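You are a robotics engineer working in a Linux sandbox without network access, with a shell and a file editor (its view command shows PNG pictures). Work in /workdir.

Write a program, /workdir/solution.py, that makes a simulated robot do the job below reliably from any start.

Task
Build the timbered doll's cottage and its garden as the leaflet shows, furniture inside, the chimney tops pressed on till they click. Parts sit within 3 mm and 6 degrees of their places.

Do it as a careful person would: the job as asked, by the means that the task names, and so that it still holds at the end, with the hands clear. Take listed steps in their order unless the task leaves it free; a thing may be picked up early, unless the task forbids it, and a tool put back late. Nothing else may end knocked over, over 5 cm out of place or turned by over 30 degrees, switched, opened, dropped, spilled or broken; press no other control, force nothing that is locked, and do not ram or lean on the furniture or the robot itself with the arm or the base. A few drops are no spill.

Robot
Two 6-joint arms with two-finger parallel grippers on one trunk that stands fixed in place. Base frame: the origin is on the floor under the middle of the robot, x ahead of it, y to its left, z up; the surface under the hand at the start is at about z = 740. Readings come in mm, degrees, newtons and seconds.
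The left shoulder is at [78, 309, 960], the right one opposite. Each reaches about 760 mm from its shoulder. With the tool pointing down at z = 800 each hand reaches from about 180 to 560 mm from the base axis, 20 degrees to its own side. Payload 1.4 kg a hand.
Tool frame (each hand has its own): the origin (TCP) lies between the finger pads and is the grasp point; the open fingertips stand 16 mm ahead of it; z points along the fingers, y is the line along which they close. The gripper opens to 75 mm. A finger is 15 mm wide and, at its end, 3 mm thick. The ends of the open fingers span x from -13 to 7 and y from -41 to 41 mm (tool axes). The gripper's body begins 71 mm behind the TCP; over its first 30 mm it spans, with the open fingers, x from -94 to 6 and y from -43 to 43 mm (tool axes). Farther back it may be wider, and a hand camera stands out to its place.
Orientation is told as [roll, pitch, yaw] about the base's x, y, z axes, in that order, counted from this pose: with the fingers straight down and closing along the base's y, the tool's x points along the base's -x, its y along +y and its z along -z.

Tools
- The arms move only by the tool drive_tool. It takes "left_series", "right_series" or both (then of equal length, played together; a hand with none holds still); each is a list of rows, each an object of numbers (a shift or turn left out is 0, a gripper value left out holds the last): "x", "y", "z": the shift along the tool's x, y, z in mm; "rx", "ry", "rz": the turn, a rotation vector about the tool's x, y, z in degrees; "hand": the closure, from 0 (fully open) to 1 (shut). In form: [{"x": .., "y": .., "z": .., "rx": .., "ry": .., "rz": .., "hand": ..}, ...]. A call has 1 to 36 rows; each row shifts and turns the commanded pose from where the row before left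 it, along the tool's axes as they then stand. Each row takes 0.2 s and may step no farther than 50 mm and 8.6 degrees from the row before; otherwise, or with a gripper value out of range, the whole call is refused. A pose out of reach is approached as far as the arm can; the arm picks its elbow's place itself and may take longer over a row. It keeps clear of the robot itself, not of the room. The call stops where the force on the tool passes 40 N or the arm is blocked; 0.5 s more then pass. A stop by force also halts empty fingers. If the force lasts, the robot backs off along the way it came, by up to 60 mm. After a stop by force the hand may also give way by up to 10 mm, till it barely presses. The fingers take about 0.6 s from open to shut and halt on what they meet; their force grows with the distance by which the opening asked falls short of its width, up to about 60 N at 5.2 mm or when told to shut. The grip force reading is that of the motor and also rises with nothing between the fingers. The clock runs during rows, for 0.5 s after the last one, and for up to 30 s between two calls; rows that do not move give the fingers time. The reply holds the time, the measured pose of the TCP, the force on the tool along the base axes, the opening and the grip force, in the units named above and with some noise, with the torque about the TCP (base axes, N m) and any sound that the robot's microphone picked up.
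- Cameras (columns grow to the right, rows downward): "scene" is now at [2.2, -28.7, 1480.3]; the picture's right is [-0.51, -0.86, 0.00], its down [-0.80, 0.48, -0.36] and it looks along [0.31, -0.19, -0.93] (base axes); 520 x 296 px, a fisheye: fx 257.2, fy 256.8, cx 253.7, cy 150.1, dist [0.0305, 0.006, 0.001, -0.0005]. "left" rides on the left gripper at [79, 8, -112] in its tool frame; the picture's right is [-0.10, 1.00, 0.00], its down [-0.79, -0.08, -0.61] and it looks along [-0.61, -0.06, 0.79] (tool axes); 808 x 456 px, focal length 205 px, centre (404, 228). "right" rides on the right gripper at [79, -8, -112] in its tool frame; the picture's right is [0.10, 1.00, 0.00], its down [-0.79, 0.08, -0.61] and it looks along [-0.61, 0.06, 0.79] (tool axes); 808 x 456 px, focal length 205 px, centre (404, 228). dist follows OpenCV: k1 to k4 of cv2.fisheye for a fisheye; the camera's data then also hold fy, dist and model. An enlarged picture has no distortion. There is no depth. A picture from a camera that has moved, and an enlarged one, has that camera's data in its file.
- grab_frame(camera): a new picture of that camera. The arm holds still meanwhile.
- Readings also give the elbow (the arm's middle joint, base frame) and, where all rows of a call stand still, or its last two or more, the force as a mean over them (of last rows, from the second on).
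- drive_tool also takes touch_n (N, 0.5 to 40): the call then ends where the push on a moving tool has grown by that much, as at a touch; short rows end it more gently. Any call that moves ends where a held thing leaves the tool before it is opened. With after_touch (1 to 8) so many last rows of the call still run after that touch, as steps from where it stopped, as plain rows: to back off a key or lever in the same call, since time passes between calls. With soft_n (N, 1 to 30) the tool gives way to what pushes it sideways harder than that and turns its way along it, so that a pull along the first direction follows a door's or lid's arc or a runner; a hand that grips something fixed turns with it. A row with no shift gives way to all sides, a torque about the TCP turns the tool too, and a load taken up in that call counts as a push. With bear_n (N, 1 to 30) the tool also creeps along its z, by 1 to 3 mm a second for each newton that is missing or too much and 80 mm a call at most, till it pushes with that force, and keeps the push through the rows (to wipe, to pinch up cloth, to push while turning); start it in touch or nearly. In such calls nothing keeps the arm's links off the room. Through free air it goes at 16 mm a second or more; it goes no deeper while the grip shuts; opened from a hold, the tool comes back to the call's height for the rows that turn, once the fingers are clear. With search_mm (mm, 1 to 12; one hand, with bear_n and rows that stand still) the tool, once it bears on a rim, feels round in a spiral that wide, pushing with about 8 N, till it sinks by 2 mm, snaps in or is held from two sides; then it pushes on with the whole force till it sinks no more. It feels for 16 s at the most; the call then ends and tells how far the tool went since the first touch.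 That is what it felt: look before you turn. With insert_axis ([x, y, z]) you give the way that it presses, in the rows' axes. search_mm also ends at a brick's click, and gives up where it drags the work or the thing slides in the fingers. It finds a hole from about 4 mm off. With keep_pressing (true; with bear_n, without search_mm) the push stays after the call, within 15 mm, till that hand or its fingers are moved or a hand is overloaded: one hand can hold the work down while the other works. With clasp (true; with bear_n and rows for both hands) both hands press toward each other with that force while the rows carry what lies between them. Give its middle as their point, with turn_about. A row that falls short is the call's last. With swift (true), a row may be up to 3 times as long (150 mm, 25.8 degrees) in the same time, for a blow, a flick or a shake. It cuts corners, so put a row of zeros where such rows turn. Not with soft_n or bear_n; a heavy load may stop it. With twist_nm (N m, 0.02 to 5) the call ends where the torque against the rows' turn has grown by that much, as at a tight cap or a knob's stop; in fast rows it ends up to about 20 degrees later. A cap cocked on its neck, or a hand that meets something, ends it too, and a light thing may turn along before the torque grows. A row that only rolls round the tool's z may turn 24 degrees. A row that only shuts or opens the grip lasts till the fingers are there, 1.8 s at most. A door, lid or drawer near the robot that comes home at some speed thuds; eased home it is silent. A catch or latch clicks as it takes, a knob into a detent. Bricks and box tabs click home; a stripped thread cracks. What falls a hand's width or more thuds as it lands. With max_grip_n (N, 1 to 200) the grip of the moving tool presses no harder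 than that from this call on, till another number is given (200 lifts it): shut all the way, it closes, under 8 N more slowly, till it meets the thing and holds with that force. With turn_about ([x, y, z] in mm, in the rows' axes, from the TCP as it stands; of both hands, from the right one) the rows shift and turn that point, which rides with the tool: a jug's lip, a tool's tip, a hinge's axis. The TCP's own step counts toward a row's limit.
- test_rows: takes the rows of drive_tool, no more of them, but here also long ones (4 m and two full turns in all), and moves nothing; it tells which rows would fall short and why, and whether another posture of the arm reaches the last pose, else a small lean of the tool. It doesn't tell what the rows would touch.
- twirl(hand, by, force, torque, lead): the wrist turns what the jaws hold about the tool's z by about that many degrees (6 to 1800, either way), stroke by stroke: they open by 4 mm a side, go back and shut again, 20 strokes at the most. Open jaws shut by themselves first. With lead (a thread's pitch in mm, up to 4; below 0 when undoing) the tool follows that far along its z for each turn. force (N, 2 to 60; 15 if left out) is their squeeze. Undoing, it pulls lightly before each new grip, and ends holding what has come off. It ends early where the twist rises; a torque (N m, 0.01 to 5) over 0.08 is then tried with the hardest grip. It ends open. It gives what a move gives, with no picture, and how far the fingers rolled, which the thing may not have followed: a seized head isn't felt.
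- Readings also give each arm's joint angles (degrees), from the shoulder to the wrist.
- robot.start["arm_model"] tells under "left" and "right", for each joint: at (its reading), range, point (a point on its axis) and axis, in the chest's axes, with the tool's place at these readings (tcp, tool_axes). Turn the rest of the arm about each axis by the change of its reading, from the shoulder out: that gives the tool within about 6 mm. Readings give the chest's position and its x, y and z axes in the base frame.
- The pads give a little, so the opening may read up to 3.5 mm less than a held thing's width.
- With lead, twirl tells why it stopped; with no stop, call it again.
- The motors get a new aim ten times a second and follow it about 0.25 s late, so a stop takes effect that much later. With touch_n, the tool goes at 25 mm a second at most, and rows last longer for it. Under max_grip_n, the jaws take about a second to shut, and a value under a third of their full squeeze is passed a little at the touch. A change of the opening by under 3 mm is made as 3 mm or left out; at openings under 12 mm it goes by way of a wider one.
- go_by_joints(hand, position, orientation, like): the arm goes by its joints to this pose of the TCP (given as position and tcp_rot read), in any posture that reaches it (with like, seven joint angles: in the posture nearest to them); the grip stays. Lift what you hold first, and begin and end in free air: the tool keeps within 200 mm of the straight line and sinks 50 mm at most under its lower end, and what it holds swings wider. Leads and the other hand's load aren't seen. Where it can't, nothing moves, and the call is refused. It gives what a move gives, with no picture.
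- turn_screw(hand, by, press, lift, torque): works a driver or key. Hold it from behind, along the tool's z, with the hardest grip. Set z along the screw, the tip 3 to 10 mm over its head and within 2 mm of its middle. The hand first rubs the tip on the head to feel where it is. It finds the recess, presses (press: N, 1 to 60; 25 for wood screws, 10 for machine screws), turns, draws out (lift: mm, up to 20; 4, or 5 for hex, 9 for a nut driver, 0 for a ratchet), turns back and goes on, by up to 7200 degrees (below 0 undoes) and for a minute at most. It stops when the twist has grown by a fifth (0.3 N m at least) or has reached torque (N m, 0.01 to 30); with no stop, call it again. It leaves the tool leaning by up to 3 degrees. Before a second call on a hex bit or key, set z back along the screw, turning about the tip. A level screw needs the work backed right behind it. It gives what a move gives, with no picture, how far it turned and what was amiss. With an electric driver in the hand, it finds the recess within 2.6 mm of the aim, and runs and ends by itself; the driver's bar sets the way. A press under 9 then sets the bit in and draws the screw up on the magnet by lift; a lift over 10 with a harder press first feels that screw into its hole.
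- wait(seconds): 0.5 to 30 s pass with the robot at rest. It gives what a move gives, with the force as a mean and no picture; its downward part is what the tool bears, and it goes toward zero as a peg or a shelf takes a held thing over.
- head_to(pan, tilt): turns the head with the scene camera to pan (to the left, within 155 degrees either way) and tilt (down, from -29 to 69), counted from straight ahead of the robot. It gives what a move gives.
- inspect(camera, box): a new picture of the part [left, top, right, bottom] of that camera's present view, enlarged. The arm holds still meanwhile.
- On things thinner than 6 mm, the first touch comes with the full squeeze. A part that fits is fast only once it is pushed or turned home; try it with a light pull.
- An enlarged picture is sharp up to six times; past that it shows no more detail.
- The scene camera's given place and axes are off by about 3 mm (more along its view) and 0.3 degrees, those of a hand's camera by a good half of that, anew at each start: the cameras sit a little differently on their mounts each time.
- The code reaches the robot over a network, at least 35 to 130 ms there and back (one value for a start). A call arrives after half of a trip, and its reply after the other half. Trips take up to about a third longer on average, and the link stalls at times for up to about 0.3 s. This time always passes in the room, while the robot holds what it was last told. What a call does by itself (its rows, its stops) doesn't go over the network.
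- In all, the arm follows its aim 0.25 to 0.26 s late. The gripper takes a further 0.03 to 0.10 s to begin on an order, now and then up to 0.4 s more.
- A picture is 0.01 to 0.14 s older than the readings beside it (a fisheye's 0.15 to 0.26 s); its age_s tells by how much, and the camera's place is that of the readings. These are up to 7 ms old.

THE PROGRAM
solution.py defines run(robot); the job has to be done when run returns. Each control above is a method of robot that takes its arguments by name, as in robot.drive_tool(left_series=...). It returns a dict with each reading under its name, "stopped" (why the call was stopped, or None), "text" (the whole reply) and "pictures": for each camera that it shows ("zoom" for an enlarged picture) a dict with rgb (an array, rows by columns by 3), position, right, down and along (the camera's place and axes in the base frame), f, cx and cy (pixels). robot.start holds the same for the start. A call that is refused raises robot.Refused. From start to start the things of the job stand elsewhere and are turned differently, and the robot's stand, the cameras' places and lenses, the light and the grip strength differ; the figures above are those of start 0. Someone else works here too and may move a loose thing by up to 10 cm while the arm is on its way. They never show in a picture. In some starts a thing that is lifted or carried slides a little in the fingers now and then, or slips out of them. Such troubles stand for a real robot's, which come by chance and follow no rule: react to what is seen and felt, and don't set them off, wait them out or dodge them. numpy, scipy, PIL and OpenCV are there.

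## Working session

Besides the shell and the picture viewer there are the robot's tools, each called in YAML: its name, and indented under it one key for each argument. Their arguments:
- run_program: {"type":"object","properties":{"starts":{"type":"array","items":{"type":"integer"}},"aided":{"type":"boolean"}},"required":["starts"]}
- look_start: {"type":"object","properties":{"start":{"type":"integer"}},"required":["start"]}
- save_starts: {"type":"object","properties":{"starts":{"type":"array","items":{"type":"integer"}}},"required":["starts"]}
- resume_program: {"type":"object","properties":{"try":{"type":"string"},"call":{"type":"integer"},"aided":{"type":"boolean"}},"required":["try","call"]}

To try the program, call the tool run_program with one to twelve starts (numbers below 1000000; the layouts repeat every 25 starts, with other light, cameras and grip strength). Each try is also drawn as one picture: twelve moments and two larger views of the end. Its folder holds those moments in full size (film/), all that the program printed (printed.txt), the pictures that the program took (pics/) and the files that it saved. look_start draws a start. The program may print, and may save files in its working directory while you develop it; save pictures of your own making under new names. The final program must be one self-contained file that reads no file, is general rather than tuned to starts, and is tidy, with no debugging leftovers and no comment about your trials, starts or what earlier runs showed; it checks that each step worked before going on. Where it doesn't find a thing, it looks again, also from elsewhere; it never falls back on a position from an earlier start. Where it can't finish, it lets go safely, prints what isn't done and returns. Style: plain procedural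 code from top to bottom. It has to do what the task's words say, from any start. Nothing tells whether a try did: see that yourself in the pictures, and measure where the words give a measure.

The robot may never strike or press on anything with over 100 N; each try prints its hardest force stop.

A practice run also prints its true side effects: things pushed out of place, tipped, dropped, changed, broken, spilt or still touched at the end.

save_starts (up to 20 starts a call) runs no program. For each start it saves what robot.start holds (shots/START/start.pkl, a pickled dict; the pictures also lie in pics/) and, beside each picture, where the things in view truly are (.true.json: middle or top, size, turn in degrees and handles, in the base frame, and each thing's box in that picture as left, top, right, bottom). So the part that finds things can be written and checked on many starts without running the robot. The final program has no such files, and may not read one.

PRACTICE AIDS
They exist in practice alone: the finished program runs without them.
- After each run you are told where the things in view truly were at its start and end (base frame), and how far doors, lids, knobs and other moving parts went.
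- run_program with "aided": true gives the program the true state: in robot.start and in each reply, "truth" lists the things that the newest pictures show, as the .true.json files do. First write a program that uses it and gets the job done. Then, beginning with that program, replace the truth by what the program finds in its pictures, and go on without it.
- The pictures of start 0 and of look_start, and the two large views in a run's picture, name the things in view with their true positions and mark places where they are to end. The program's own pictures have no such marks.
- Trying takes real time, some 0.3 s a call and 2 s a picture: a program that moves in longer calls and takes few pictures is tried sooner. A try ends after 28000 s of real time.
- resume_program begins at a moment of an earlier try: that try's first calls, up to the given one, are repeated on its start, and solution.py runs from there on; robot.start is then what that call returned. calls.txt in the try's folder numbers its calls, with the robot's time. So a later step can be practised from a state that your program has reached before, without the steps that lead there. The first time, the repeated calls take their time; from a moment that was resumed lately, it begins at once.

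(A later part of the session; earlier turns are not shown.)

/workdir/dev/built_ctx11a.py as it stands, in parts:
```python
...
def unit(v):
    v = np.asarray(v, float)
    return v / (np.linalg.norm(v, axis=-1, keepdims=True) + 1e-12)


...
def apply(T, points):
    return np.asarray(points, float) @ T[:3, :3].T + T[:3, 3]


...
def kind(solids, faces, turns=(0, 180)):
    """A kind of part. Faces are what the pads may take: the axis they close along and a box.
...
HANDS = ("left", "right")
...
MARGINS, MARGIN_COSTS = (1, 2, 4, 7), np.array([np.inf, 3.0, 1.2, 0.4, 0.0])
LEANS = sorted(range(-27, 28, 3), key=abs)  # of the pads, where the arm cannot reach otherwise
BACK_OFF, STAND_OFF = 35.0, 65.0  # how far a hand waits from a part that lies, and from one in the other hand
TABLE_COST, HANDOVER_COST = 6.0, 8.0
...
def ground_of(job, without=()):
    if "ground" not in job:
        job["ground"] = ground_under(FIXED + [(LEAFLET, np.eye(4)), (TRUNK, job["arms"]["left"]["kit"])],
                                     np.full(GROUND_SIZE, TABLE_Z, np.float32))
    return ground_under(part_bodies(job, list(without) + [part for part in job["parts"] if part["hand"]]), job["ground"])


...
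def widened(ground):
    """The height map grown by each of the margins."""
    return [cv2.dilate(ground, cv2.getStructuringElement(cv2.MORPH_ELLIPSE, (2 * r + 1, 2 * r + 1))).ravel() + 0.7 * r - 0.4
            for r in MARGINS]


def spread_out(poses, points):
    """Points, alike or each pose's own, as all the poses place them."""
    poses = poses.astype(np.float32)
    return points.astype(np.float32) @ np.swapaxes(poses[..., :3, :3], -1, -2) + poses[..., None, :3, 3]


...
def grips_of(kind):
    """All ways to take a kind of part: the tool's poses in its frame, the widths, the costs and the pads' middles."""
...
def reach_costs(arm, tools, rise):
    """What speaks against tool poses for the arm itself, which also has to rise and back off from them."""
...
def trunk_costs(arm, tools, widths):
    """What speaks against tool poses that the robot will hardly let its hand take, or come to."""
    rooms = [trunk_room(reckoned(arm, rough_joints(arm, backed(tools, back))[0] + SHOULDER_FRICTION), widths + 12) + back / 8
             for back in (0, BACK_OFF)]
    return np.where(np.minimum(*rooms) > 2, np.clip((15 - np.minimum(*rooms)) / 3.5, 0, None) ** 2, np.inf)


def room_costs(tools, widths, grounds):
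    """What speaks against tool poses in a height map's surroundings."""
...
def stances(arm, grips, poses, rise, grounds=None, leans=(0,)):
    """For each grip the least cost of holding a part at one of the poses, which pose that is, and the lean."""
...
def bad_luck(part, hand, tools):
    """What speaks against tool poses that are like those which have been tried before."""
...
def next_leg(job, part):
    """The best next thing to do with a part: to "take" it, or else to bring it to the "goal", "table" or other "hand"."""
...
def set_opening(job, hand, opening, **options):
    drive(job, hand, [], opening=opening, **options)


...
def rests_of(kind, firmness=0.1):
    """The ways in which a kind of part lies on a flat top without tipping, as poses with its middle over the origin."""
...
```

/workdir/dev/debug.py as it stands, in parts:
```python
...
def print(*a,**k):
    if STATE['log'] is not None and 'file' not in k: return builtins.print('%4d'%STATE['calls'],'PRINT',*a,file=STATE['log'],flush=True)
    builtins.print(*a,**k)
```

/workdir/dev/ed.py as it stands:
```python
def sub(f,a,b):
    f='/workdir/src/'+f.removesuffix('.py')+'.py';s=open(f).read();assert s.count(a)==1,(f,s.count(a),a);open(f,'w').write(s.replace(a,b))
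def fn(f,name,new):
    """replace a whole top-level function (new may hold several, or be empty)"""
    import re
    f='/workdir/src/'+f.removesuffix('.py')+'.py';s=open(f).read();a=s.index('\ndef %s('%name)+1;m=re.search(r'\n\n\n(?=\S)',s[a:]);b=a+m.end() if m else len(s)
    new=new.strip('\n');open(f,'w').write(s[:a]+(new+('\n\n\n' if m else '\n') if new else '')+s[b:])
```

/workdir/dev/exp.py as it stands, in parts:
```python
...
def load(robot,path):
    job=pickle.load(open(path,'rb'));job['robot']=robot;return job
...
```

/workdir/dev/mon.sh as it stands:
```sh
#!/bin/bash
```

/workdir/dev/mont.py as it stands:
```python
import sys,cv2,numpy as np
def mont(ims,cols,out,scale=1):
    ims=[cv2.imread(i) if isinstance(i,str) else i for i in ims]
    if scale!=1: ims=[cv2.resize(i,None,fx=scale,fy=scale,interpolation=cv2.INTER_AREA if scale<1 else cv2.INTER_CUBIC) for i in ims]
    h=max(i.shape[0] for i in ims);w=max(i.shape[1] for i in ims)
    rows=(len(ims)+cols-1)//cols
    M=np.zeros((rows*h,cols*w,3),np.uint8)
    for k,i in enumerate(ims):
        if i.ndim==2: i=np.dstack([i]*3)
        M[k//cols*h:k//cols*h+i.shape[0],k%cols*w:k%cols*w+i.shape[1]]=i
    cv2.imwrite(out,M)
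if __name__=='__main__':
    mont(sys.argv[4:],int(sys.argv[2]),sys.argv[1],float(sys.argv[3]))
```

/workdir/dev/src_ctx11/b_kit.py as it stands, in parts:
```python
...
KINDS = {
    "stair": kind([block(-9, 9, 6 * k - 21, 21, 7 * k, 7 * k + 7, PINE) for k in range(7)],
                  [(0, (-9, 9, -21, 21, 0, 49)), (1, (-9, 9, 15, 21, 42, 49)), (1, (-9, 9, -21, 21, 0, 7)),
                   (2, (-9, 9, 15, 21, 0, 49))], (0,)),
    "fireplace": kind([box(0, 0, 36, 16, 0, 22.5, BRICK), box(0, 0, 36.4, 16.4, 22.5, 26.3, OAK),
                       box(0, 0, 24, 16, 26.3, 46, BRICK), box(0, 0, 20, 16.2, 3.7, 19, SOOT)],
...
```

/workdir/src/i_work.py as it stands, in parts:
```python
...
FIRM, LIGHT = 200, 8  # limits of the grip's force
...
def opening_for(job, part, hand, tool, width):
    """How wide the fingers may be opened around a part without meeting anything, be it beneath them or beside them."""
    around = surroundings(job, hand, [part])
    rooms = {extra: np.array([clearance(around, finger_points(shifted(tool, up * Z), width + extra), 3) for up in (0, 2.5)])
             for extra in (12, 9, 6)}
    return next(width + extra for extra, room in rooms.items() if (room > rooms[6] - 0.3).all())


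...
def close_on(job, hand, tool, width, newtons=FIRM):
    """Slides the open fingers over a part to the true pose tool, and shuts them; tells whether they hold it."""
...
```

```bash
cd /workdir && cat > dev/t.py <<'E'
import sys;sys.path.insert(0,'/workdir/dev')
from ed import *
sub('e_route','''LEANS = sorted(range(-27, 28, 3), key=abs)  # of the pads, where the arm cannot reach otherwise
''','''# Where the arm cannot reach otherwise, the pads meet a face leaning or askew: by how many degrees, and at what cost.
LEANING = [(lean, 0, 2 + (lean / 8) ** 2) for lean in sorted(range(-27, 28, 3), key=abs)[1:]]
ASKEW = [(0, skew, 1.5 + (skew / 10) ** 2) for skew in sorted(range(-24, 25, 3), key=abs)[1:]]
''')
fn('e_route','leaned','''def slanted(tools, pads, lean, skew):
    """Tool poses turned about the pads, so that the line they close along is out of level, or swung round."""
    R = Rotation.from_rotvec(np.radians(lean * unit(np.cross(tools[:, :3, 1], Z)) + skew * Z)).as_matrix()
    tools = tools.copy()
    tools[:, :3, :3], tools[:, :3, 3] = R @ tools[:, :3, :3], pads + np.einsum("ijk,ik->ij", R, tools[:, :3, 3] - pads)
    return tools
''')
fn('e_route','stances','''def stances(arm, grips, poses, rise, grounds=None, slants=()):
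    """For each grip the least cost of holding a part at one of the poses, which pose that is, and the pads' slant."""
    tools = (poses[None] @ grips["G"][:, None]).reshape(-1, 4, 4)
    pads = spread_out(poses, grips["pad"]).transpose(1, 0, 2).reshape(-1, 3)
    widths, cost, slant = np.repeat(grips["width"], len(poses)), reach_costs(arm, tools, rise), np.zeros((len(tools), 2))
    square, beyond = tools.copy(), np.isinf(cost) & (tools[:, 2, 2] < 0.2) & (np.abs(tools[:, 2, 1]) < 0.1)
    for lean, skew, extra in slants:
        k = np.flatnonzero(beyond & (cost > extra + 2))
        if len(k):
            tried = slanted(square[k], pads[k], lean, skew)
            costs = reach_costs(arm, tried, rise) + extra
            better = costs < cost[k]
            cost[k[better]], tools[k[better]], slant[k[better]] = costs[better], tried[better], (lean, skew)
    if grounds is not None:
        k = np.flatnonzero(np.isfinite(cost))
        for some in np.array_split(k, len(k) // 500 + 1):
            cost[some] += room_costs(tools[some], widths[some], grounds)
        k = np.flatnonzero(np.isfinite(cost))
        if len(k):
            cost[k] += trunk_costs(arm, tools[k], widths[k])
    which = cost.reshape(-1, len(poses)).argmin(1)
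    best = np.arange(len(which)) * len(poses) + which
    return {"cost": cost[best], "T": poses[which], "lean": slant[best, 0], "skew": slant[best, 1], "tool": tools[best]}
''')
E
grep -n "def fn" -A14 dev/ed.py; grep -n "lean" dev/debug.py; sed -n 1,186p src/d_arm.py | grep -n "def rough_joints" -A45
```

```text
3:def fn(f,name,new):
4-    """replace a whole top-level function (new may hold several, or be empty)"""
5-    import re
6-    f='/workdir/src/'+f.removesuffix('.py')+'.py';s=open(f).read();a=s.index('\ndef %s('%name)+1;m=re.search(r'\n\n\n(?=\S)',s[a:]);b=a+m.end() if m else len(s)
7-    new=new.strip('\n');open(f,'w').write(s[:a]+(new+('\n\n\n' if m else '\n') if new else '')+s[b:])
56:    DEBUG(part['kind'],L['to'],('%s w%.1f tilt %.0f lean %.0f total %.1f at %s then %s'%(L['hand'],L['width'],tl(L['tool']),L['lean'],L['total'],part['T'][:3,3].round(),n['to']) if L['to']=='take' else ''),
57:      ('tilt %.0f lean %.0f cost %.1f sunk %s'%(tl(n['tool']),n['lean'],n['cost'],n.get('sunk')) if n['to']!='hand' else ''))
132:def rough_joints(arm, goals):
133-    """The readings at which the tool is near true poses, and a cost that is infinite out of reach."""
134-    q, beyond = solve_joints(arm, inverse(foot_of(arm, arm["errors"])) @ goals)
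135-    q = q - arm["errors"][OFFSET]
136-    room = np.minimum(q - arm["range"][:, 0], arm["range"][:, 1] - q)
137-    room[..., 2] = np.minimum(room[..., 2], q[..., 2] - STRAIGHT_ELBOW)
138-    room[..., 4] -= 4
139-    cost = (np.clip(1 - (room - 6) / 16, 0, None) ** 2).sum(-1)
140-    return q, np.where((room.min(-1) > 6) & (beyond < 0), cost, np.inf)
141-
142-
143-def joints_for(arm, goal):
144-    """The readings at which the tool truly is at goal."""
145-    q = rough_joints(arm, goal)[0]
146-    return q - arm["errors"][SAG] * true_chain(arm, q, np.zeros(6))[3]
147-
148-
149-def torques(arm, q, force):
150-    T, P, A = chain(arm, q)
151-    return np.cross(A, T[:3, 3] - P) @ force / 1000
152-
153-
154-def tool_of(arm, force=None):
155-    """The tool's true pose. If it pushes with a force, the joints give behind their motors."""
156-    give = 0 if force is None else arm["errors"][SAG] * torques(arm, arm["q"], force)
157-    return true_chain(arm, arm["q"] - give, arm["lean"])[0]
158-
159-
160-def note_joints(arm, q):
161-    arm["lean"] = np.clip(arm["lean"] + np.where(np.abs(q - arm["q"]) > 0.04, q - arm["q"], 0) / 0.15, -1, 1)
162-    arm["q"] = q
163-
164-
165-def read_joints(arm, reply):
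166-    """The joint angles that best agree with all readings of a reply."""
167-    q = np.array(reply[arm["hand"] + "_joint angles"])[JOINTS]
168-    T, P, A = chain(arm, q)
169-    weight = np.r_[[1 / 0.12] * 3, [1 / 0.0012] * 3]
170-    J = np.vstack([jacobian(T[:3, 3], P, A) * weight[:, None], np.eye(6) / 0.05])
171-    miss = np.r_[twist_between(T, read_pose(reply, arm["hand"])) * weight, np.zeros(6)]
172-    return q + np.linalg.lstsq(J, miss, rcond=None)[0]
173-
174-
175-def rows_through(start, poses):
176-    """Rows of drive_tool that take the commanded pose from start through the poses."""
177-    rows = []
```

```bash
cd /workdir && python3 - <<'E'
s=open('dev/t.py').read()
s=s.replace('''# Where the arm cannot reach otherwise, the pads meet a face leaning or askew: by how many degrees, and at what cost.
LEANING = [(lean, 0, 2 + (lean / 8) ** 2) for lean in sorted(range(-27, 28, 3), key=abs)[1:]]
ASKEW = [(0, skew, 1.5 + (skew / 10) ** 2) for skew in sorted(range(-24, 25, 3), key=abs)[1:]]
''','''# Where the arm cannot reach otherwise, the pads meet a part at a slant: a lean, a skew about the upright, and their cost.
SLANTS = sorted(range(-27, 28, 3), key=abs)[1:]
PUTTING_SLANTS = [(lean, 0, 2 + (lean / 8) ** 2) for lean in SLANTS]
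TAKING_SLANTS = [(0, skew, 1.5 + (skew / 10) ** 2) for skew in SLANTS[:-2]] + [(lean, 0, 5 + (lean / 6) ** 2) for lean in SLANTS]
''')
s+='''
sub('e_route','[(depth, LEANS[:1], 0), (25, LEANS[:1], 1.5), (8, LEANS[1:], 1.5)]','[(depth, (), 0), (25, (), 1.5), (8, PUTTING_SLANTS, 1.5)]')
sub('e_route','for sunk, leans, extra in ways:','for sunk, slants, extra in ways:')
sub('e_route','sunk + 16, grounds, leans)','sunk + 16, grounds, slants)')
sub('e_route','grounds, LEANS) for arm in arms]','grounds, TAKING_SLANTS) for arm in arms]')
sub('e_route',"""        # A light grip with leaning pads lifts a part straight only from over its middle.
        askew = np.linalg.norm((grips["pad"] - kind["middle"]) @ part["T"][:2, :3].T, axis=1) / 4
        start = grips["cost"] + [pick["cost"] + askew * (pick["lean"] != 0) + bad_luck(part, hand, pick["tool"])
                                 for hand, pick in zip(HANDS, picks)]
""","""        # A light grip with slanted pads lifts a part straight only from over its middle.
        aside = np.linalg.norm((grips["pad"] - kind["middle"]) @ part["T"][:2, :3].T, axis=1)
        start = grips["cost"] + [pick["cost"] + aside * (pick["lean"] != 0) / 4 + aside * (pick["skew"] != 0) / 12
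                                 + bad_luck(part, hand, pick["tool"]) for hand, pick in zip(HANDS, picks)]
""")
sub('y_run','for rests, leans in ((rests_of(kind), LEANS[:1]), (rests_of(kind), LEANS), ([hanging], LEANS[:1])):','for rests, slants in ((rests_of(kind), ()), (rests_of(kind), PUTTING_SLANTS), ([hanging], ())):')
sub('y_run','40, grounds, leans), 0)','40, grounds, slants), 0)')
sub('i_work','FIRM, LIGHT = 200, 8  # limits',"FIRM, MILD, LIGHT = 200, 22, 8  # limits")
sub('i_work','def close_on(job, hand, tool, width, newtons=FIRM):','def close_on(job, hand, tool, width, newtons=FIRM, slant=0):')
sub('i_work','width + (2 if newtons == FIRM else 6)','width + 2 + slant / 2')
sub('i_work',"""    opening = opening_for(job, part, hand, leg["tool"], leg["width"] + abs(leg["lean"]) / 3)
""","""    slant = abs(leg["lean"] + leg["skew"])
    opening = opening_for(job, part, hand, leg["tool"], leg["width"] + abs(leg["lean"]) / 3 + abs(leg["skew"]) / 2)
""")
sub('i_work',"# Leaning pads would wrench","# Slanted pads would wrench")
sub('i_work','LIGHT if leg["lean"] else FIRM):','LIGHT if leg["lean"] else MILD if slant else FIRM, slant):')
sub('i_work',"""        if leg["lean"]:
            set_opening(job, leg["hand"], 0, max_grip_n=FIRM)""","""        if leg["lean"] or leg["skew"]:
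            set_opening(job, leg["hand"], 0, max_grip_n=FIRM)""")
'''
open('dev/t.py','w').write(s)
E
python3 dev/t.py; sed -i "s/'%s w%.1f tilt %.0f lean %.0f total/'%s w%.1f tilt %.0f lean %.0f skew %.0f total/; s/tl(L\['tool'\]),L\['lean'\],L\['total'\]/tl(L['tool']),L['lean'],L['skew'],L['total']/" dev/debug.py; sed -n 50,60p dev/debug.py
cat > dev/f8.py <<'E'
"""f8.py JOBFILE [kinds]: plan every remaining part of a saved job"""
from lib import *
def tilt(T): return np.degrees(np.arccos(-T[2,2]))
job=pickle.load(open(sys.argv[1],'rb'));only=sys.argv[2:]
for p in job['parts']:
    p.setdefault('clicked',False);p.setdefault('rounds',0)
for p in job['parts']:
    if p['done']: continue
    if p['T'] is not None and (not only or p['kind'] in only):
        t=time.time();L=next_leg(job,p);t=time.time()-t
        if L is None: print('  %-10s NONE'%p['kind'],p['T'][:3,3],'%.1fs'%t)
        else:
            n=L['then'];print('  %-10s %5s w%4.1f tilt %2.0f lean %3.0f skew %3.0f -> %-5s'%(p['kind'],L['hand'],L['width'],tilt(L['tool']),L['lean'],L['skew'],n['to']),('tilt %2.0f lean %3.0f'%(tilt(n['tool']),n['lean']) if n['to']!='hand' else ' '*16),'total %.1f (%.1f %.1f) %.1fs'%(L['total'],L['cost'],L['expected'],t),p['T'][:3,3].round(),'pad',apply(L['T'],L['pad']).round())
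    p['T']=p['goal']
E
(python3 dev/f8.py runs/050_start0/job289.pkl > /tmp/a.txt 2>&1 & python3 dev/f8.py runs/050_start7/job267.pkl > /tmp/b.txt 2>&1 & python3 dev/f8.py runs/040_start12/job103.pkl > /tmp/c.txt 2>&1; wait); cat /tmp/a.txt; echo; cat /tmp/b.txt; echo; cat /tmp/c.txt; nproc
```

```text
    pickle.dump({k:v for k,v in job.items() if k not in('robot','ground','overview')},open('job%d.pkl'%STATE['calls'],'wb'))
    if STATE.get('stop')==tag or (STATE.get('stop')=='pots' and sum(p['done'] for p in job['parts'])>=16): raise SystemExit
def DEBUG_leg(job,part,L):
    tl=lambda T:np.degrees(np.arccos(-T[2,2]))
    if L is None: DEBUG(part['kind'],'NO LEG');DEBUG_save(job,'held');return
    n=L.get('then',L)
    DEBUG(part['kind'],L['to'],('%s w%.1f tilt %.0f lean %.0f skew %.0f total %.1f at %s then %s'%(L['hand'],L['width'],tl(L['tool']),L['lean'],L['skew'],L['total'],part['T'][:3,3].round(),n['to']) if L['to']=='take' else ''),
      ('tilt %.0f lean %.0f cost %.1f sunk %s'%(tl(n['tool']),n['lean'],n['cost'],n.get('sunk')) if n['to']!='hand' else ''))
    if L['to']!='take': DEBUG_save(job,'held')
def dev_run(robot,resume=None,stop=None,body=None,limit=1600):
    STATE.update(limit=limit,log=open('log.txt','w'),moves=open('moves.txt','w'),stop=stop,t0=time.time());robot=Counting(robot)
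  long wall   left w 4.0 tilt 70 lean   0 skew  15 -> goal  tilt 72 lean  24 total 32.0 (3.8 17.9) 3.2s [ 34. 232.   0.] pad [ 34. 281.  55.]
  side wall  right w 4.0 tilt 50 lean   0 skew  -9 -> goal  tilt 50 lean   0 total 7.0 (1.0 2.2) 1.3s [-70. 200.   0.] pad [-70. 198.  52.]
  side wall   left w 4.0 tilt 50 lean   0 skew   3 -> goal  tilt 50 lean   0 total 6.3 (1.0 2.2) 0.6s [-18. 200.   0.] pad [-18. 202.  52.]
  door        left w 4.0 tilt 60 lean   0 skew  12 -> goal  tilt 60 lean   0 total 12.2 (1.2 5.4) 1.1s [-18. 320.   0.] pad [-18. 335.  34.]
  window      left w 4.0 tilt 50 lean   0 skew   0 -> goal  tilt 52 lean  15 total 12.6 (1.3 9.9) 1.6s [-70. 320.   0.] pad [-70. 336.  40.]
  window      left w 4.0 tilt 60 lean   0 skew   0 -> goal  tilt 60 lean   0 total 6.8 (1.4 4.0) 0.6s [-122.  182.    0.] pad [-122.  182.   55.]
  loft       right w 5.0 tilt 40 lean   0 skew   0 -> goal  tilt 40 lean   0 total 2.4 (0.6 1.1) 2.9s [-202.  235.   -0.] pad [-204.  235.   22.]
  cot        right w 2.4 tilt 32 lean   0 skew   0 -> table tilt 20 lean   0 total 19.7 (4.9 -inf) 1.4s [-261. -327.   -3.] pad [-283. -326.    6.]
  gable      right w 4.0 tilt 40 lean   0 skew   0 -> goal  tilt 40 lean   0 total 3.8 (1.6 1.3) 1.0s [-126. -215.    0.] pad [-126. -233.   26.]
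  gable      right w 4.0 tilt 30 lean   0 skew   0 -> goal  tilt 30 lean   0 total 1.2 (0.4 0.5) 0.5s [ -74. -215.    0.] pad [ -74. -215.   34.]
  roof       right w10.0 tilt 40 lean   0 skew   0 -> goal  tilt 40 lean   0 total 10.5 (8.7 1.1) 2.8s [   7. -250.   -0.] pad [   9. -298.   74.]
  chimney    right w34.0 tilt 40 lean   0 skew   0 -> goal  tilt 40 lean   0 total 2.7 (0.9 1.1) 1.2s [-204. -355.   -0.] pad [-205. -355.   21.]
  pot        right w12.0 tilt 11 lean   0 skew   0 -> goal  tilt 80 lean   0 total 10.0 (3.4 6.1) 0.4s [-225.  -13.    6.] pad [-215.  -10.    7.]
  pot        right w12.0 tilt 17 lean   0 skew   0 -> goal  tilt 70 lean   0 total 9.2 (3.0 5.6) 0.4s [-121. -273.    6.] pad [-119. -284.    7.]
  barrel     right w21.2 tilt 30 lean   0 skew   0 -> goal  tilt 30 lean   0 total 3.9 (2.1 1.4) 1.6s [-245.   64.    0.] pad [-246.   64.   15.]
  tree       right w32.2 tilt 19 lean   0 skew   0 -> table tilt  8 lean   0 total 15.8 (3.8 -inf) 1.2s [-218. -256.    4.] pad [-270. -243.    7.]
  fence      right w 4.0 tilt 20 lean   0 skew   0 -> goal  tilt 20 lean   0 total 1.5 (0.9 0.5) 0.7s [-156.   55.    0.] pad [-156.   56.   23.]
  fence      right w 4.0 tilt  0 lean   0 skew   0 -> goal  tilt  0 lean   0 total 1.1 (0.8 0.3) 0.3s [-156.  -55.    0.] pad [-156.  -53.   23.]

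  long wall   left w 4.0 tilt 60 lean   0 skew  12 -> goal  tilt 63 lean  24 total 27.3 (3.2 17.0) 3.1s [ 34. 232.   0.] pad [ 34. 256.  55.]
  side wall  right w 4.0 tilt 40 lean   0 skew -15 -> goal  tilt 40 lean   0 total 6.9 (0.9 1.1) 1.3s [-70. 200.   0.] pad [-70. 200.  52.]
  side wall   left w 4.0 tilt 50 lean   0 skew   0 -> goal  tilt 50 lean   0 total 4.5 (1.0 2.2) 0.4s [-18. 200.   0.] pad [-18. 202.  52.]
  door        left w 4.0 tilt 60 lean   0 skew   6 -> goal  tilt 60 lean   0 total 9.7 (0.8 5.2) 1.3s [-18. 320.   0.] pad [-18. 318.  40.]
  window      left w 4.0 tilt 50 lean   0 skew   0 -> goal  tilt 51 lean  12 total 11.1 (1.3 8.5) 1.5s [-70. 320.   0.] pad [-70. 336.  40.]
  window     right w 4.0 tilt 40 lean   0 skew   0 -> goal  tilt 40 lean   0 total 4.4 (0.8 3.0) 0.6s [-122.  182.    0.] pad [-122.  180.   42.]
  loft       right w 5.0 tilt 30 lean   0 skew   0 -> goal  tilt 30 lean   0 total 1.6 (0.7 0.4) 3.3s [-202.  235.   -0.] pad [-207.  235.   22.]
  cot        right w 2.4 tilt 40 lean   0 skew   0 -> goal  tilt 40 lean   0 total 7.7 (5.9 1.1) 1.2s [ -88. -373.   -1.] pad [-102. -361.   15.]
  gable      right w 4.0 tilt 40 lean   0 skew   0 -> goal  tilt 40 lean   0 total 2.3 (0.3 1.3) 0.7s [-126. -215.    0.] pad [-126. -216.   37.]
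  gable      right w 4.0 tilt 30 lean   0 skew   0 -> goal  tilt 30 lean   0 total 1.0 (0.3 0.3) 0.3s [ -74. -215.    0.] pad [ -74. -215.   37.]
  roof       right w10.0 tilt 35 lean   0 skew   0 -> goal  tilt 40 lean   0 total 10.4 (8.7 1.1) 2.3s [  20. -310.   -2.] pad [  32. -358.   71.]
  chimney    right w34.0 tilt 30 lean   0 skew   0 -> goal  tilt 30 lean   0 total 2.1 (1.1 0.6) 1.4s [-187. -357.   -0.] pad [-189. -355.   21.]
  pot        right w12.0 tilt 21 lean   0 skew   0 -> goal  tilt 90 lean   0 total 13.0 (3.0 8.1) 0.5s [  54. -190.    7.] pad [  53. -182.    7.]
  pot        right w12.0 tilt 21 lean   0 skew   0 -> goal  tilt 70 lean   0 total 10.1 (3.0 5.7) 0.3s [-168. -324.    6.] pad [-162. -316.    6.]
  barrel     right w21.2 tilt 29 lean   0 skew   0 -> goal  tilt 30 lean   0 total 3.6 (2.1 0.7) 1.1s [-186.  -99.    0.] pad [-186.  -99.   15.]
  tree       right w32.2 tilt 17 lean   0 skew   0 -> goal  tilt 60 lean   0 total 7.4 (3.8 3.5) 0.5s [-239.  -79.    3.] pad [-240. -131.   16.]
  fence      right w 4.0 tilt 20 lean   0 skew   0 -> goal  tilt 20 lean   0 total 1.2 (0.9 0.2) 0.9s [-156.   55.    0.] pad [-156.   56.   23.]
  fence      right w 4.0 tilt  0 lean   0 skew   0 -> goal  tilt  0 lean   0 total 0.8 (0.8 0.0) 0.3s [-156.  -55.    0.] pad [-156.  -53.   23.]

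  stair      NONE [ 78.92 297.3   -0.03] 3.1s
  fireplace   left w16.0 tilt 40 lean   0 skew   0 -> goal  tilt 40 lean   0 total 4.4 (1.0 2.9) 2.1s [-102.  319.   -0.] pad [-102.  314.   41.]
  long wall   left w 4.0 tilt 60 lean   0 skew  21 -> goal  tilt 62 lean  18 total 23.7 (2.1 12.8) 2.3s [ 34. 232.   0.] pad [ 34. 247.  52.]
  side wall   left w 4.0 tilt 50 lean   0 skew   0 -> goal  tilt 50 lean   0 total 5.0 (1.3 2.8) 1.5s [-70. 200.   0.] pad [-70. 211.  52.]
  side wall   left w 4.0 tilt 30 lean   0 skew   3 -> goal  tilt 30 lean   0 total 4.0 (0.8 0.6) 0.5s [-18. 200.   0.] pad [-18. 200.  42.]
  door        left w 4.0 tilt 40 lean   0 skew  -9 -> goal  tilt 40 lean   0 total 6.7 (0.3 3.1) 1.2s [-18. 320.   0.] pad [-18. 320.  55.]
  window      left w 4.0 tilt 50 lean   0 skew   0 -> goal  tilt 50 lean   0 total 7.0 (1.2 4.3) 1.3s [-70. 320.   0.] pad [-70. 307.  41.]
  window      left w 4.0 tilt 30 lean   0 skew   0 -> goal  tilt 30 lean   0 total 3.3 (0.4 2.6) 0.6s [-122.  182.    0.] pad [-122.  182.   52.]
  loft        left w 5.0 tilt 40 lean   0 skew   0 -> goal  tilt 40 lean   0 total 2.4 (0.6 1.2) 2.8s [-202.  235.   -0.] pad [-204.  235.   22.]
  cot        right w 2.4 tilt 50 lean   0 skew   0 -> goal  tilt 50 lean   0 total 10.1 (6.6 2.5) 1.0s [-181. -264.   -0.] pad [-200. -260.   15.]
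  gable       left w 4.0 tilt 50 lean   0 skew   0 -> goal  tilt 50 lean   0 total 5.2 (1.8 2.2) 0.7s [-126. -215.    0.] pad [-126. -208.   41.]
  gable      right w 4.0 tilt 30 lean   0 skew   0 -> goal  tilt 30 lean   0 total 2.8 (1.7 0.7) 0.4s [ -74. -215.    0.] pad [ -74. -232.   30.]
  roof       right w 8.0 tilt 67 lean   0 skew   0 -> goal  tilt 70 lean   0 total 9.5 (2.6 5.2) 2.7s [   2. -356.    1.] pad [   7. -362.   66.]
  chimney    right w34.0 tilt 50 lean   0 skew   0 -> goal  tilt 50 lean   0 total 4.7 (1.2 2.2) 0.9s [-147. -404.  -10.] pad [-147. -404.   11.]
  pot         left w12.0 tilt 15 lean   0 skew   0 -> goal  tilt 90 lean   0 total 14.5 (3.0 8.1) 0.7s [-190.  -34.    7.] pad [-183.  -31.    7.]
  pot        right w12.0 tilt 38 lean   0 skew   0 -> goal  tilt 50 lean   0 total 8.4 (3.2 3.4) 0.3s [-233. -171.    6.] pad [-242. -164.    7.]
  barrel     right w21.2 tilt 30 lean   0 skew   0 -> goal  tilt 30 lean   0 total 3.3 (2.1 0.8) 0.6s [-168. -115.   -0.] pad [-168. -115.   15.]
  tree       right w 7.0 tilt 14 lean   0 skew   0 -> table tilt 15 lean   0 total 13.8 (2.1 -inf) 1.4s [-219.   59.   19.] pad [-245.   57.   13.]
  fence       left w 4.0 tilt 10 lean   0 skew   0 -> goal  tilt 10 lean   0 total 1.0 (0.8 0.1) 0.7s [-156.   55.    0.] pad [-156.   53.   23.]
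  fence      right w 4.0 tilt 20 lean   0 skew   0 -> goal  tilt 20 lean   0 total 1.2 (0.9 0.2) 0.3s [-156.  -55.    0.] pad [-156.  -54.   23.]
2
```

```bash
cd /workdir && sed -i 's/(0, skew, 1.5 + (skew \/ 10) \*\* 2)/(0, skew, 3 + (skew \/ 10) ** 2)/; s/(lean, 0, 5 + (lean \/ 6) \*\* 2)/(lean, 0, 7 + (lean \/ 6) ** 2)/' src/e_route.py; cat dev/f9.py; sed -n 60,172p src/b_kit.py
```

```text
"""f9.py JOBFILE index: why no leg"""
from lib import *
def tilt(T): return np.degrees(np.arccos(-T[2,2]))
job=pickle.load(open(sys.argv[1],'rb'))
for i in map(int,sys.argv[2:]):
    for p in job['parts'][:i]: p['T']=p['goal']
    part=job['parts'][i];kind=KINDS[part['kind']];grips=grips_of(kind);grounds=widened(ground_of(job,[part]));print(part['kind'],part['T'][:3,3],'up',part['T'][:3,2],len(grips['G']),job['kit'][:3,3])
    for h,arm in job['arms'].items():
        a=stances(arm,grips,variants(kind,part['T']),rise_at(part,part['T']),None,LEANS);b=stances(arm,grips,variants(kind,part['T']),rise_at(part,part['T']),grounds,LEANS)
        fits=[arm_fits(job,part,h,b['tool'][g]) for g in np.flatnonzero(np.isfinite(b['cost']))]
        c=stances(arm,grips,variants(kind,part['goal']),20);d=goal_stances(job,part,arm,grips,grounds);k=np.flatnonzero(np.isfinite(d['cost']))
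        f2=[arm_fits(job,part,h,d['tool'][g]) for g in k]
        print(' ',h,'pick reach',np.isfinite(a['cost']).sum(),'room',np.isfinite(b['cost']).sum(),'fits',sum(fits),'| goal reach',np.isfinite(c['cost']).sum(),'room',len(k),'fits',sum(f2),'tilts',sorted({int(round(tilt(d['tool'][g]))) for g in k}))
def gable_solids():
    return [prism([(-41, 8), (41, 8), (0, 49)], -2, 2, PLASTER), box(0, 0, 4, 60, 1, 8, PLASTER), foot(4, 60, 0.6, 1, PLASTER),
            painted(-14, 14, 30.8, 34, BEAM), painted(-37, 37, 8, 11.4, BEAM)]


def fence_solids():
    outline = [(-2.05, 10), (2.05, 10), (-2.05, 25.8), (2.05, 25.8), (0, 28.8)]
    return ([box(0, 0, 4, 62, 1, 10, WHITE), foot(4, 62, 0.6, 1, WHITE), box(0, 0, 3, 60, 18.8, 21.3, WHITE)]
            + [prism([(7.03 * k + y, z) for y, z in outline], -2, 2, WHITE) for k in range(-4, 5)])


def loft_solids():
    solids = [box(0, 0, 96, 156, 0, 5, PINE), box(0, 0, 40, 5, 5, 29, PLASTER)] + frame(0, 33, 22, 38, 3, 3, 5, 8, BLUE)
    for y in (-70, 70):
        solids += [box(0, y + s * 3.95, 61.2, 3.1, 5, 13, OAK) for s in (-1, 1)]
        solids += [solid([(s * x, y + dy, z) for dy in (-5.5, 5.5)
                          for x, z in ((30.6, 5), (45, 5), (45, 7.5), (39.5, 13), (30.6, 13))], OAK) for s in (-1, 1)]
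    return solids


def roof_solids():
    slabs = [solid([(s * x, y, z) for y in (-82, 82) for x, z in ((57.4, 2.4), (55, 0), (0, 59.6), (0, 54.8))], SLATE)
             for s in (-1, 1)]
    peg = [(a * w, b * w - 48, z) for a in (-1, 1) for b in (-1, 1) for w, z in ((5, 69.4), (5, 76), (3.8, 78))]
    return slabs + [box(0, 0, 8, 163.2, 55.6, 68, TILE), box(0, -48, 20, 22, 49.6, 69.4, BRICK), solid(peg, PINE)]


def chimney_solids():
    pegs = [cone(0, y, 2.5, r, z0, z1, PINE, 12) for y in (-10, 10) for r, z0, z1 in ((2.5, 24, 29.4), (1.5, 29.4, 31))]
    return [box(0, 0, 20, 22, 0, 20, BRICK), box(0, 0, 22, 34, 20, 24, CAP)] + pegs


def post_solids():
    solids = []
    for sx in (-1, 1):
        for sy in (-1, 1):
            pieces = ((-2.5, 6, -2.5, 6), (-6, -2.5, 2.5, 6), (2.5, 6, -6, -2.5), (-6, -2.5, -6, -2.5))
            solids += [block(sx * (40 + a), sx * (40 + b), sy * (70 + c), sy * (70 + d), LAWN_Z, POST_Z, OAK)
                       for a, b, c, d in pieces]
            solids.append(disc(sx * 40, sy * 70, 2, POST_Z, POST_Z + 4, BRASS, 12))
        solids += [box(x, sx * 20, dx, dy, LAWN_Z, POST_Z, OAK)
                   for x, dx, dy in ((-44.25, 3.5, 12), (-40, 5, 5), (-35.75, 3.5, 12))]
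    return solids


def garden_solids():
    z = LAWN_Z
    return ([box(-28, 0, 170, 250, 0, z - 0.1, GRASS), box(0, 0, 80, 140, z - 0.1, z, PINE),
             block(-112, -44, -11, 11, z - 0.1, z, STONE)]
            + frame(15, 28, 20, 44, 3, 3, z, z + 4, OAK) + frame(0, -41, 38, 18, 3, 3, z, z + 4, STONE)
            + [wall for y in (-52.1, 52.1) for wall in frame(-100, y, 4.6, 63.5, 3.7, 4.25, z, z + 7.9, STONE)]
            + ring(-36, -103, 10.9, 14.2, z, z + 4, STONE) + ring(-28, 106.2, 3.9, 8.4, z, z + 11.6, EARTH))


def holder_solids(x, y, length, height):
    end = length / 2 + 7
    return ([box(x + s * 5.3, y, 5.8, 2 * end, 0, height, PINE) for s in (-1, 1)]
            + [box(x, y + s * (end - 3), 4.8, 6, 0, height, PINE) for s in (-1, 1)])


def kind(solids, faces, turns=(0, 180)):
    """A kind of part. Faces are what the pads may take: the axis they close along and a box.

    Turns are those about z that leave it the same; a turned part has none listed.
    """
    size = np.ptp(np.concatenate([s["points"] for s in solids]), axis=0).max()
    form = shape(solids, np.clip(size / 35, 0.6, 1.5))
    volumes = [ConvexHull(s["points"]).volume for s in solids]
    return {"shape": form, "skin": skin(solids, max(2.5, size / 25)), "size": size, "turns": turns,
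            "centre": (form["points"].min(0) + form["points"].max(0)) / 2,
            "middle": np.average([s["points"].mean(0) for s in solids], 0, volumes),
            "faces": [(axis, np.reshape(b, (3, 2))) for axis, b in faces]}


def wall_kind(solids, length):
    return kind(solids, [(axis, (-2, 2, -length / 2, length / 2, 0, 57.6)) for axis in (0, 2)])


KINDS = {
    "stair": kind([block(-9, 9, 6 * k - 21, 21, 7 * k, 7 * k + 7, PINE) for k in range(7)],
                  [(0, (-9, 9, -21, 21, 0, 49)), (1, (-9, 9, 15, 21, 42, 49)), (1, (-9, 9, -21, 21, 0, 7)),
                   (2, (-9, 9, 15, 21, 0, 49))], (0,)),
    "fireplace": kind([box(0, 0, 36, 16, 0, 22.5, BRICK), box(0, 0, 36.4, 16.4, 22.5, 26.3, OAK),
                       box(0, 0, 24, 16, 26.3, 46, BRICK), box(0, 0, 20, 16.2, 3.7, 19, SOOT)],
                      [(1, (-12, 12, -8, 8, 0, 46)), (0, (-12, 12, -8, 8, 26.3, 46)), (0, (-18, 18, -8, 8, 0, 26.3)),
                       (2, (-12, 12, -8, 8, 0, 46))]),
    "side wall": wall_kind(wall_solids(74, (-12, 12)), 74),
    "long wall": wall_kind(wall_solids(134, (-48, -24, 0, 24, 48)), 134),
    "door": wall_kind(wall_solids(34, sill=False) + [painted(-11, 11, 0, 46.1, RED)], 34),
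    "window": wall_kind(wall_solids(44) + [painted(-8.4, 8.4, 26.6, 43, GLASS)], 44),
    "loft": kind(loft_solids(), [(1, (-20, 20, -2.5, 2.5, 5, 29)), (0, (-20, 20, -2.5, 2.5, 5, 29)),
                                 (2, (-48, 48, -60, 60, 0, 5))], (0,)),
    "cot": kind([block(-10, 10, -18, 15.6, 0, 8, OAK), block(-10, 10, 15.6, 18, 0, 17, OAK),
                 block(-6.8, 6.8, 7.4, 14.7, 8, 11.5, WHITE), block(-9.4, 9.4, -17.3, 6, 8, 11.7, PINK)],
                [(0, (-10, 10, -18, 18, 0, 10)), (1, (-10, 10, -18, 18, 0, 8)), (1, (-10, 10, 15.6, 18, 10, 17)),
                 (2, (-9, 9, -17, 6, 0, 11.7))], (0,)),
    "gable": kind(gable_solids(), [(0, (-2, 2, -41, 41, 0, 49)), (1, (-2, 2, -30, 30, 0, 8)), (2, (-2, 2, -3, 3, 0, 49))]),
    "roof": kind(roof_solids(), [(0, (-4, 4, -37, 81, 56, 68)), (1, (-5, 5, -53, -43, 69.4, 76)),
                                 (1, (-10, 10, -59, -37, 52, 69.4)), (0, (-10, 10, -59, -37, 52, 69.4))], (0,)),
    "chimney": kind(chimney_solids(), [(0, (-11, 11, -17, 17, 10, 24)), (1, (-11, 11, -17, 17, 10, 24)),
                                       (0, (-10, 10, -11, 11, 0, 20)), (1, (-10, 10, -11, 11, 0, 20)),
                                       (2, (-10, 10, -6, 6, 0, 24))]),
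    "pot": kind(lathe([(6, 0), (6, 2), (5.5, 3), (5.25, 12), (6, 13), (6, 15)], CLAY)
                + [disc(0, 0, 4, 15, 15.1, SOOT), disc(0, 0, 3.05, -0.05, 0, HOLLOW)],
                [(0, (-6, 6, -1, 1, 0, 15)), (2, (-6, 6, -6, 6, 0, 15))], ()),
    "barrel": kind(lathe([(9.3, 0), (10.6, 8.7), (10.6, 16.3), (9.3, 25)], CASK),
                   [(0, (-10.6, 10.6, -1, 1, 5, 20)), (2, (-9, 9, -9, 9, 0, 25))], ()),
    "tree": kind(lathe([(1.9, 0), (3.5, 2.5), (3.5, 36.5)], BARK)
                 + lathe([(5, 36.5), (13.1, 41.5), (16.1, 53), (13.2, 64.5), (4.9, 70.6)], LEAF),
                 [(0, (-3.5, 3.5, -1, 1, 3, 36)), (0, (-16.1, 16.1, -1, 1, 48, 58))], ()),
    "fence": kind(fence_solids(), [(0, (-2, 2, -31, 31, 0, 27)), (1, (-2, 2, -31, 31, 1, 10)), (2, (-2, 2, -29, 29, 0, 28.8))]),
}
```

```bash
cd /workdir && sed -i 's/,None,LEANS)/,None,TAKING_SLANTS)/; s/,grounds,LEANS)/,grounds,TAKING_SLANTS)/' dev/f9.py; python3 dev/f9.py runs/040_start12/job103.pkl 0; cat > dev/t.py <<'E'
from lib import *
job=pickle.load(open('runs/040_start12/job103.pkl','rb'))
for p in job['parts']:
    if p['T'] is not None and p['kind'] in('stair','fireplace','loft','roof','cot'): print(p['kind'],p['T'][:3,3],p['T'][:3,0],p['T'][:3,2])
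E
python3 dev/t.py; ls shots | head -30; python3 - <<'E'
import json,glob
for s in range(20):
    f=glob.glob('/workdir/shots/%d/*scene*.true.json'%s)+glob.glob('/workdir/shots/%d/pics/*scene*.true.json'%s)
    if f and s==12: print(open(f[0]).read()[:1500])
E
```

```text
stair [ 78.92 297.3   -0.03] up [ 0.9  -0.44 -0.  ] 3871 [593.99  27.04 753.25]
  left pick reach 7 room 0 fits 0 | goal reach 35 room 11 fits 11 tilts [40, 50]
  right pick reach 0 room 0 fits 0 | goal reach 12 room 0 fits 0 tilts []
stair [ 78.92 297.3   -0.03] [-0.  0. -1.] [ 0.9  -0.44 -0.  ]
fireplace [-101.87  319.49   -0.14] [ 0.06  1.   -0.  ] [-0.  0.  1.]
loft [-202.42  235.35   -0.11] [ 1. -0.  0.] [-0. -0.  1.]
cot [-181.38 -263.58   -0.23] [ 0.6   0.8  -0.01] [-0.01  0.01  1.  ]
roof [   1.91 -356.39    1.37] [-0.29 -0.95 -0.07] [ 0.04 -0.08  1.  ]
0
1
10
11
12
13
14
15
16
17
18
19
2
3
4
5
6
7
8
9
{"time_s": 0.0, "things": [{"name": "long wall panel", "centre": [628.0, 252.0, 778.0], "size": [134.0, 4.0, 58.0], "yaw": -90.0, "tilt": 0, "foot_top_z": [749.0, 806.0], "box": [241, 128, 264, 143]}, {"name": "red door panel", "centre": [576.0, 340.0, 778.0], "size": [34.0, 4.0, 58.0], "yaw": -90.0, "tilt": 0, "foot_top_z": [749.0, 806.0]}, {"name": "side wall panel", "centre": [524.0, 220.0, 778.0], "size": [74.0, 4.0, 58.0], "yaw": -90.0, "tilt": 0, "foot_top_z": [749.0, 806.0], "box": [235, 150, 255, 164]}, {"name": "window panel", "centre": [524.0, 340.0, 778.0], "size": [44.0, 4.0, 58.0], "yaw": -90.0, "tilt": 0, "foot_top_z": [749.0, 806.0]}, {"name": "side wall panel", "centre": [576.0, 220.0, 778.0], "size": [74.0, 4.0, 58.0], "yaw": -90.0, "tilt": 0, "foot_top_z": [749.0, 806.0], "box": [247, 141, 260, 153]}, {"name": "window panel", "centre": [472.0, 202.0, 778.0], "size": [44.0, 4.0,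 58.0], "yaw": -90.0, "tilt": 0, "foot_top_z": [749.0, 806.0], "box": [239, 165, 251, 176]}, {"name": "brick fireplace", "centre": [493.0, 340.0, 772.0], "size": [16.0, 36.0, 46.0], "yaw": 177.0, "tilt": 0, "foot_top_z": [749.0, 795.0], "box": [207, 155, 216, 164]}, {"name": "stair flight", "centre": [695.0, 306.0, 749.0], "size": [42.0, 18.0, 49.0], "yaw": -116.0, "tilt": 90, "foot_top_z": [740.0, 758.0]}, {"name": "loft floor", "centre": [392.0, 255.0, 763.0], "size": [156.0, 96.0, 29.0], "yaw": -90.0, "tilt": 0, "foot_top_z": [749.0, 778.0], "box": [195, 172, 249, 209]}, {"name": "g
```

```bash
cd /workdir && grep -n "MAT_BOX" src/b_kit.py; sed -n 214,256p src/b_kit.py; sed -n 1,60p src/d_arm.py | grep -n "STRAIGHT\|WRIST"; cat > dev/t.py <<'E'
from lib import *
def tilt(T): return np.degrees(np.arccos(-T[2,2]))
job=pickle.load(open('runs/040_start12/job103.pkl','rb'))
part=job['parts'][0];kind=KINDS['stair'];grips=grips_of(kind);ground=ground_of(job,[part]);grounds=widened(ground);arm=job['arms']['left']
print(apply(part['T'],[[0,-21,0],[0,21,0],[0,21,49]]))
for SE in (38,30,22):
  STRAIGHT_ELBOW=SE
  for sk in range(-45,46,5):
    tools=part['T']@grips['G'];pads=apply(part['T'],grips['pad'])
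    k=np.flatnonzero((tools[:,2,2]<0.2)&(np.abs(tools[:,2,1])<.1))
    t=slanted(tools[k],pads[k],0,sk);c=reach_costs(arm,t,25);f=np.isfinite(c)
    if f.any():
        r=room_costs(t[f],grips['width'][k][f],grounds)
        print(SE,sk,f.sum(),np.isfinite(r).sum(),sorted({(int(round(tilt(T))),w) for T,w in zip(t[f],grips['width'][k][f])}), sorted({(int(round(tilt(T))),w) for T,w in zip(t[f][np.isfinite(r)],grips['width'][k][f][np.isfinite(r)])}))
E
python3 dev/t.py
```

```text
22:MAT_BOX = (-254.0, 65.7, -389.6, 389.6)
198:          [garden_solids(), post_solids(), [block(*MAT_BOX, TABLE_Z, 0, MAT)],
    sections = [[(x, side * y, z + grow) for x in (rear - grow, FINGER_FRONT + grow) for y in (-grow, thick + grow)]
                for z, rear, thick in FINGER]
    return [solid(a + b, colour) for a, b in zip(sections, sections[1:])] + [
        block(-94, FINGER_FRONT, 0, side * 24, -70, -62, colour)]


PALM = [block(-96, 7, -44, 44, -84, -61, MASK), disc(-44, 0, 31, -175, -84, MASK, 12),
        block(-96, -72, -16, 16, -105, -84, MASK), block(-15, 75, -14, 14, -126, -114, MASK),
        block(70, 102, -23, 23, -135, -102, MASK)]
LINKS = [block(-42, 42, -45, 45, 85, 309, MASK), block(-55, 55, -45, 45, -45, 292, MASK),
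         block(-88, 35, -42, 42, -38, 106, MASK)]
WRIST = np.array([-44, 0, -166.3])

FINGER_SHAPES = [shape(finger_solids(side, STEEL)[:-1]) for side in (-1, 1)]
FINGER_MASKS = [shape(finger_solids(side, MASK, 0.7), 50) for side in (-1, 1)]
PALM_MASK, LINK_MASKS = shape(PALM, 50), [shape([link], 50) for link in LINKS]
FINGER_SKIN = np.r_[skin(finger_solids(1, MASK)[:3], 2.5), skin(finger_solids(1, MASK)[3:], 7)]
PALM_SKIN, LINK_SKINS = skin(PALM, 16), [skin([link], 40) for link in LINKS]
HAND_CORNERS = np.array([[x, side * y, z, 1] for side in (-1, 1) for x, y, z in
                         ((6, 4, 16), (-5, 4, 16), (-94, 40, -58), (100, 22, -104), (-44, 45, -200))])
# What the robot keeps clear of itself: the hulls of the fingers, the palm, and the camera with some room.
FINGER_HULL = skin([solid(np.concatenate([piece["points"] for piece in finger_solids(1, MASK)]), MASK)], 9) + 0.01 * Y
HAND_HULL = np.r_[FINGER_HULL, FINGER_HULL * [1, -1, 1], skin(PALM[:-1] + [block(62, 110, -31, 31, -143, -94, MASK)], 18)]
HULL_OPENS = np.outer(np.sign(HAND_HULL[:, 1]) * (np.arange(len(HAND_HULL)) < 2 * len(FINGER_HULL)), Y / 2)
FINGER_SWEEP = np.concatenate([skin(finger_solids(1, MASK)[k:k + 2], spacing) for k, spacing in ((0, 3.5), (2, 7), (4, 11))])
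FINGER_SWEEP[:, 1] += np.where(FINGER_SWEEP[:, 1] > 0.5, 3, 0.1)
FINGER_SWEEP = np.r_[FINGER_SWEEP, FINGER_SWEEP * [1, -1, 1]]
PALM_SWEEP = np.r_[PALM_SKIN, skin(PALM, 40) - 35 * Z]
HAND_OUTLINE = np.array([(x, side * y, z) for side in (-1, 1) for z in (16, 10, 4, -3, -10, -18, -27, -38, -50, -62)
                         for x in np.linspace(np.interp(z, *np.array(FINGER)[::-1, :2].T), FINGER_FRONT, 3)
                         for y in (0.1, 6 + np.interp(z, *np.array(FINGER)[::-1, ::2].T))]
                        + [(x, y, z) for x, z in ((-96, -84), (-75, -175), (7, -84), (102, -102), (102, -135), (60, -114)) for y in (-20, 20)])

# Where the arms must not go: the table, the leaning leaflet behind the mat, and the room's right side.
# Parts may lie before the leaflet's ends, so only a hand that takes them may go there.
EASEL = [solid([(x, y, z) for y in (-half, half) for x, z in ((front, TABLE_Z), (240, 270), (400, 270), (400, TABLE_Z))], MASK)
         for half, front in ((170, 78), (290, 145), (290, 78))]
LEAFLET, AROUND_LEAFLET = shape(EASEL[:2], 999), shape(EASEL[2:], 999)
ROOM = shape([block(TABLE_FRONT, 900, -900, 900, -200, TABLE_Z, MASK), block(-900, 900, -900, -665, -200, 900, MASK)] + EASEL[:2], 999)
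# The robot's platform, the mast of its head and the feet of its arms, in the base frame.
TRUNK, TRUNK_MASK = (shape([block(-300, 160 + more, -420, 420, 785, 856 + more, MASK), block(-300, 130, -420, 420, 500, 785, MASK),
                            block(-300, 40, -70, 70, 842, 1600, MASK)] + [disc(60, y, 48, 842, 985, MASK, 12) for y in (-300, 300)], 999)
                     for more in (0, 12))
7:STRAIGHT_ELBOW = 38.0  # nearer to straight, the arm no longer follows its commands well
[[ 69.63 278.47  -0.05]
 [ 88.22 316.13  -0.  ]
 [132.16 294.43  -0.06]]
```

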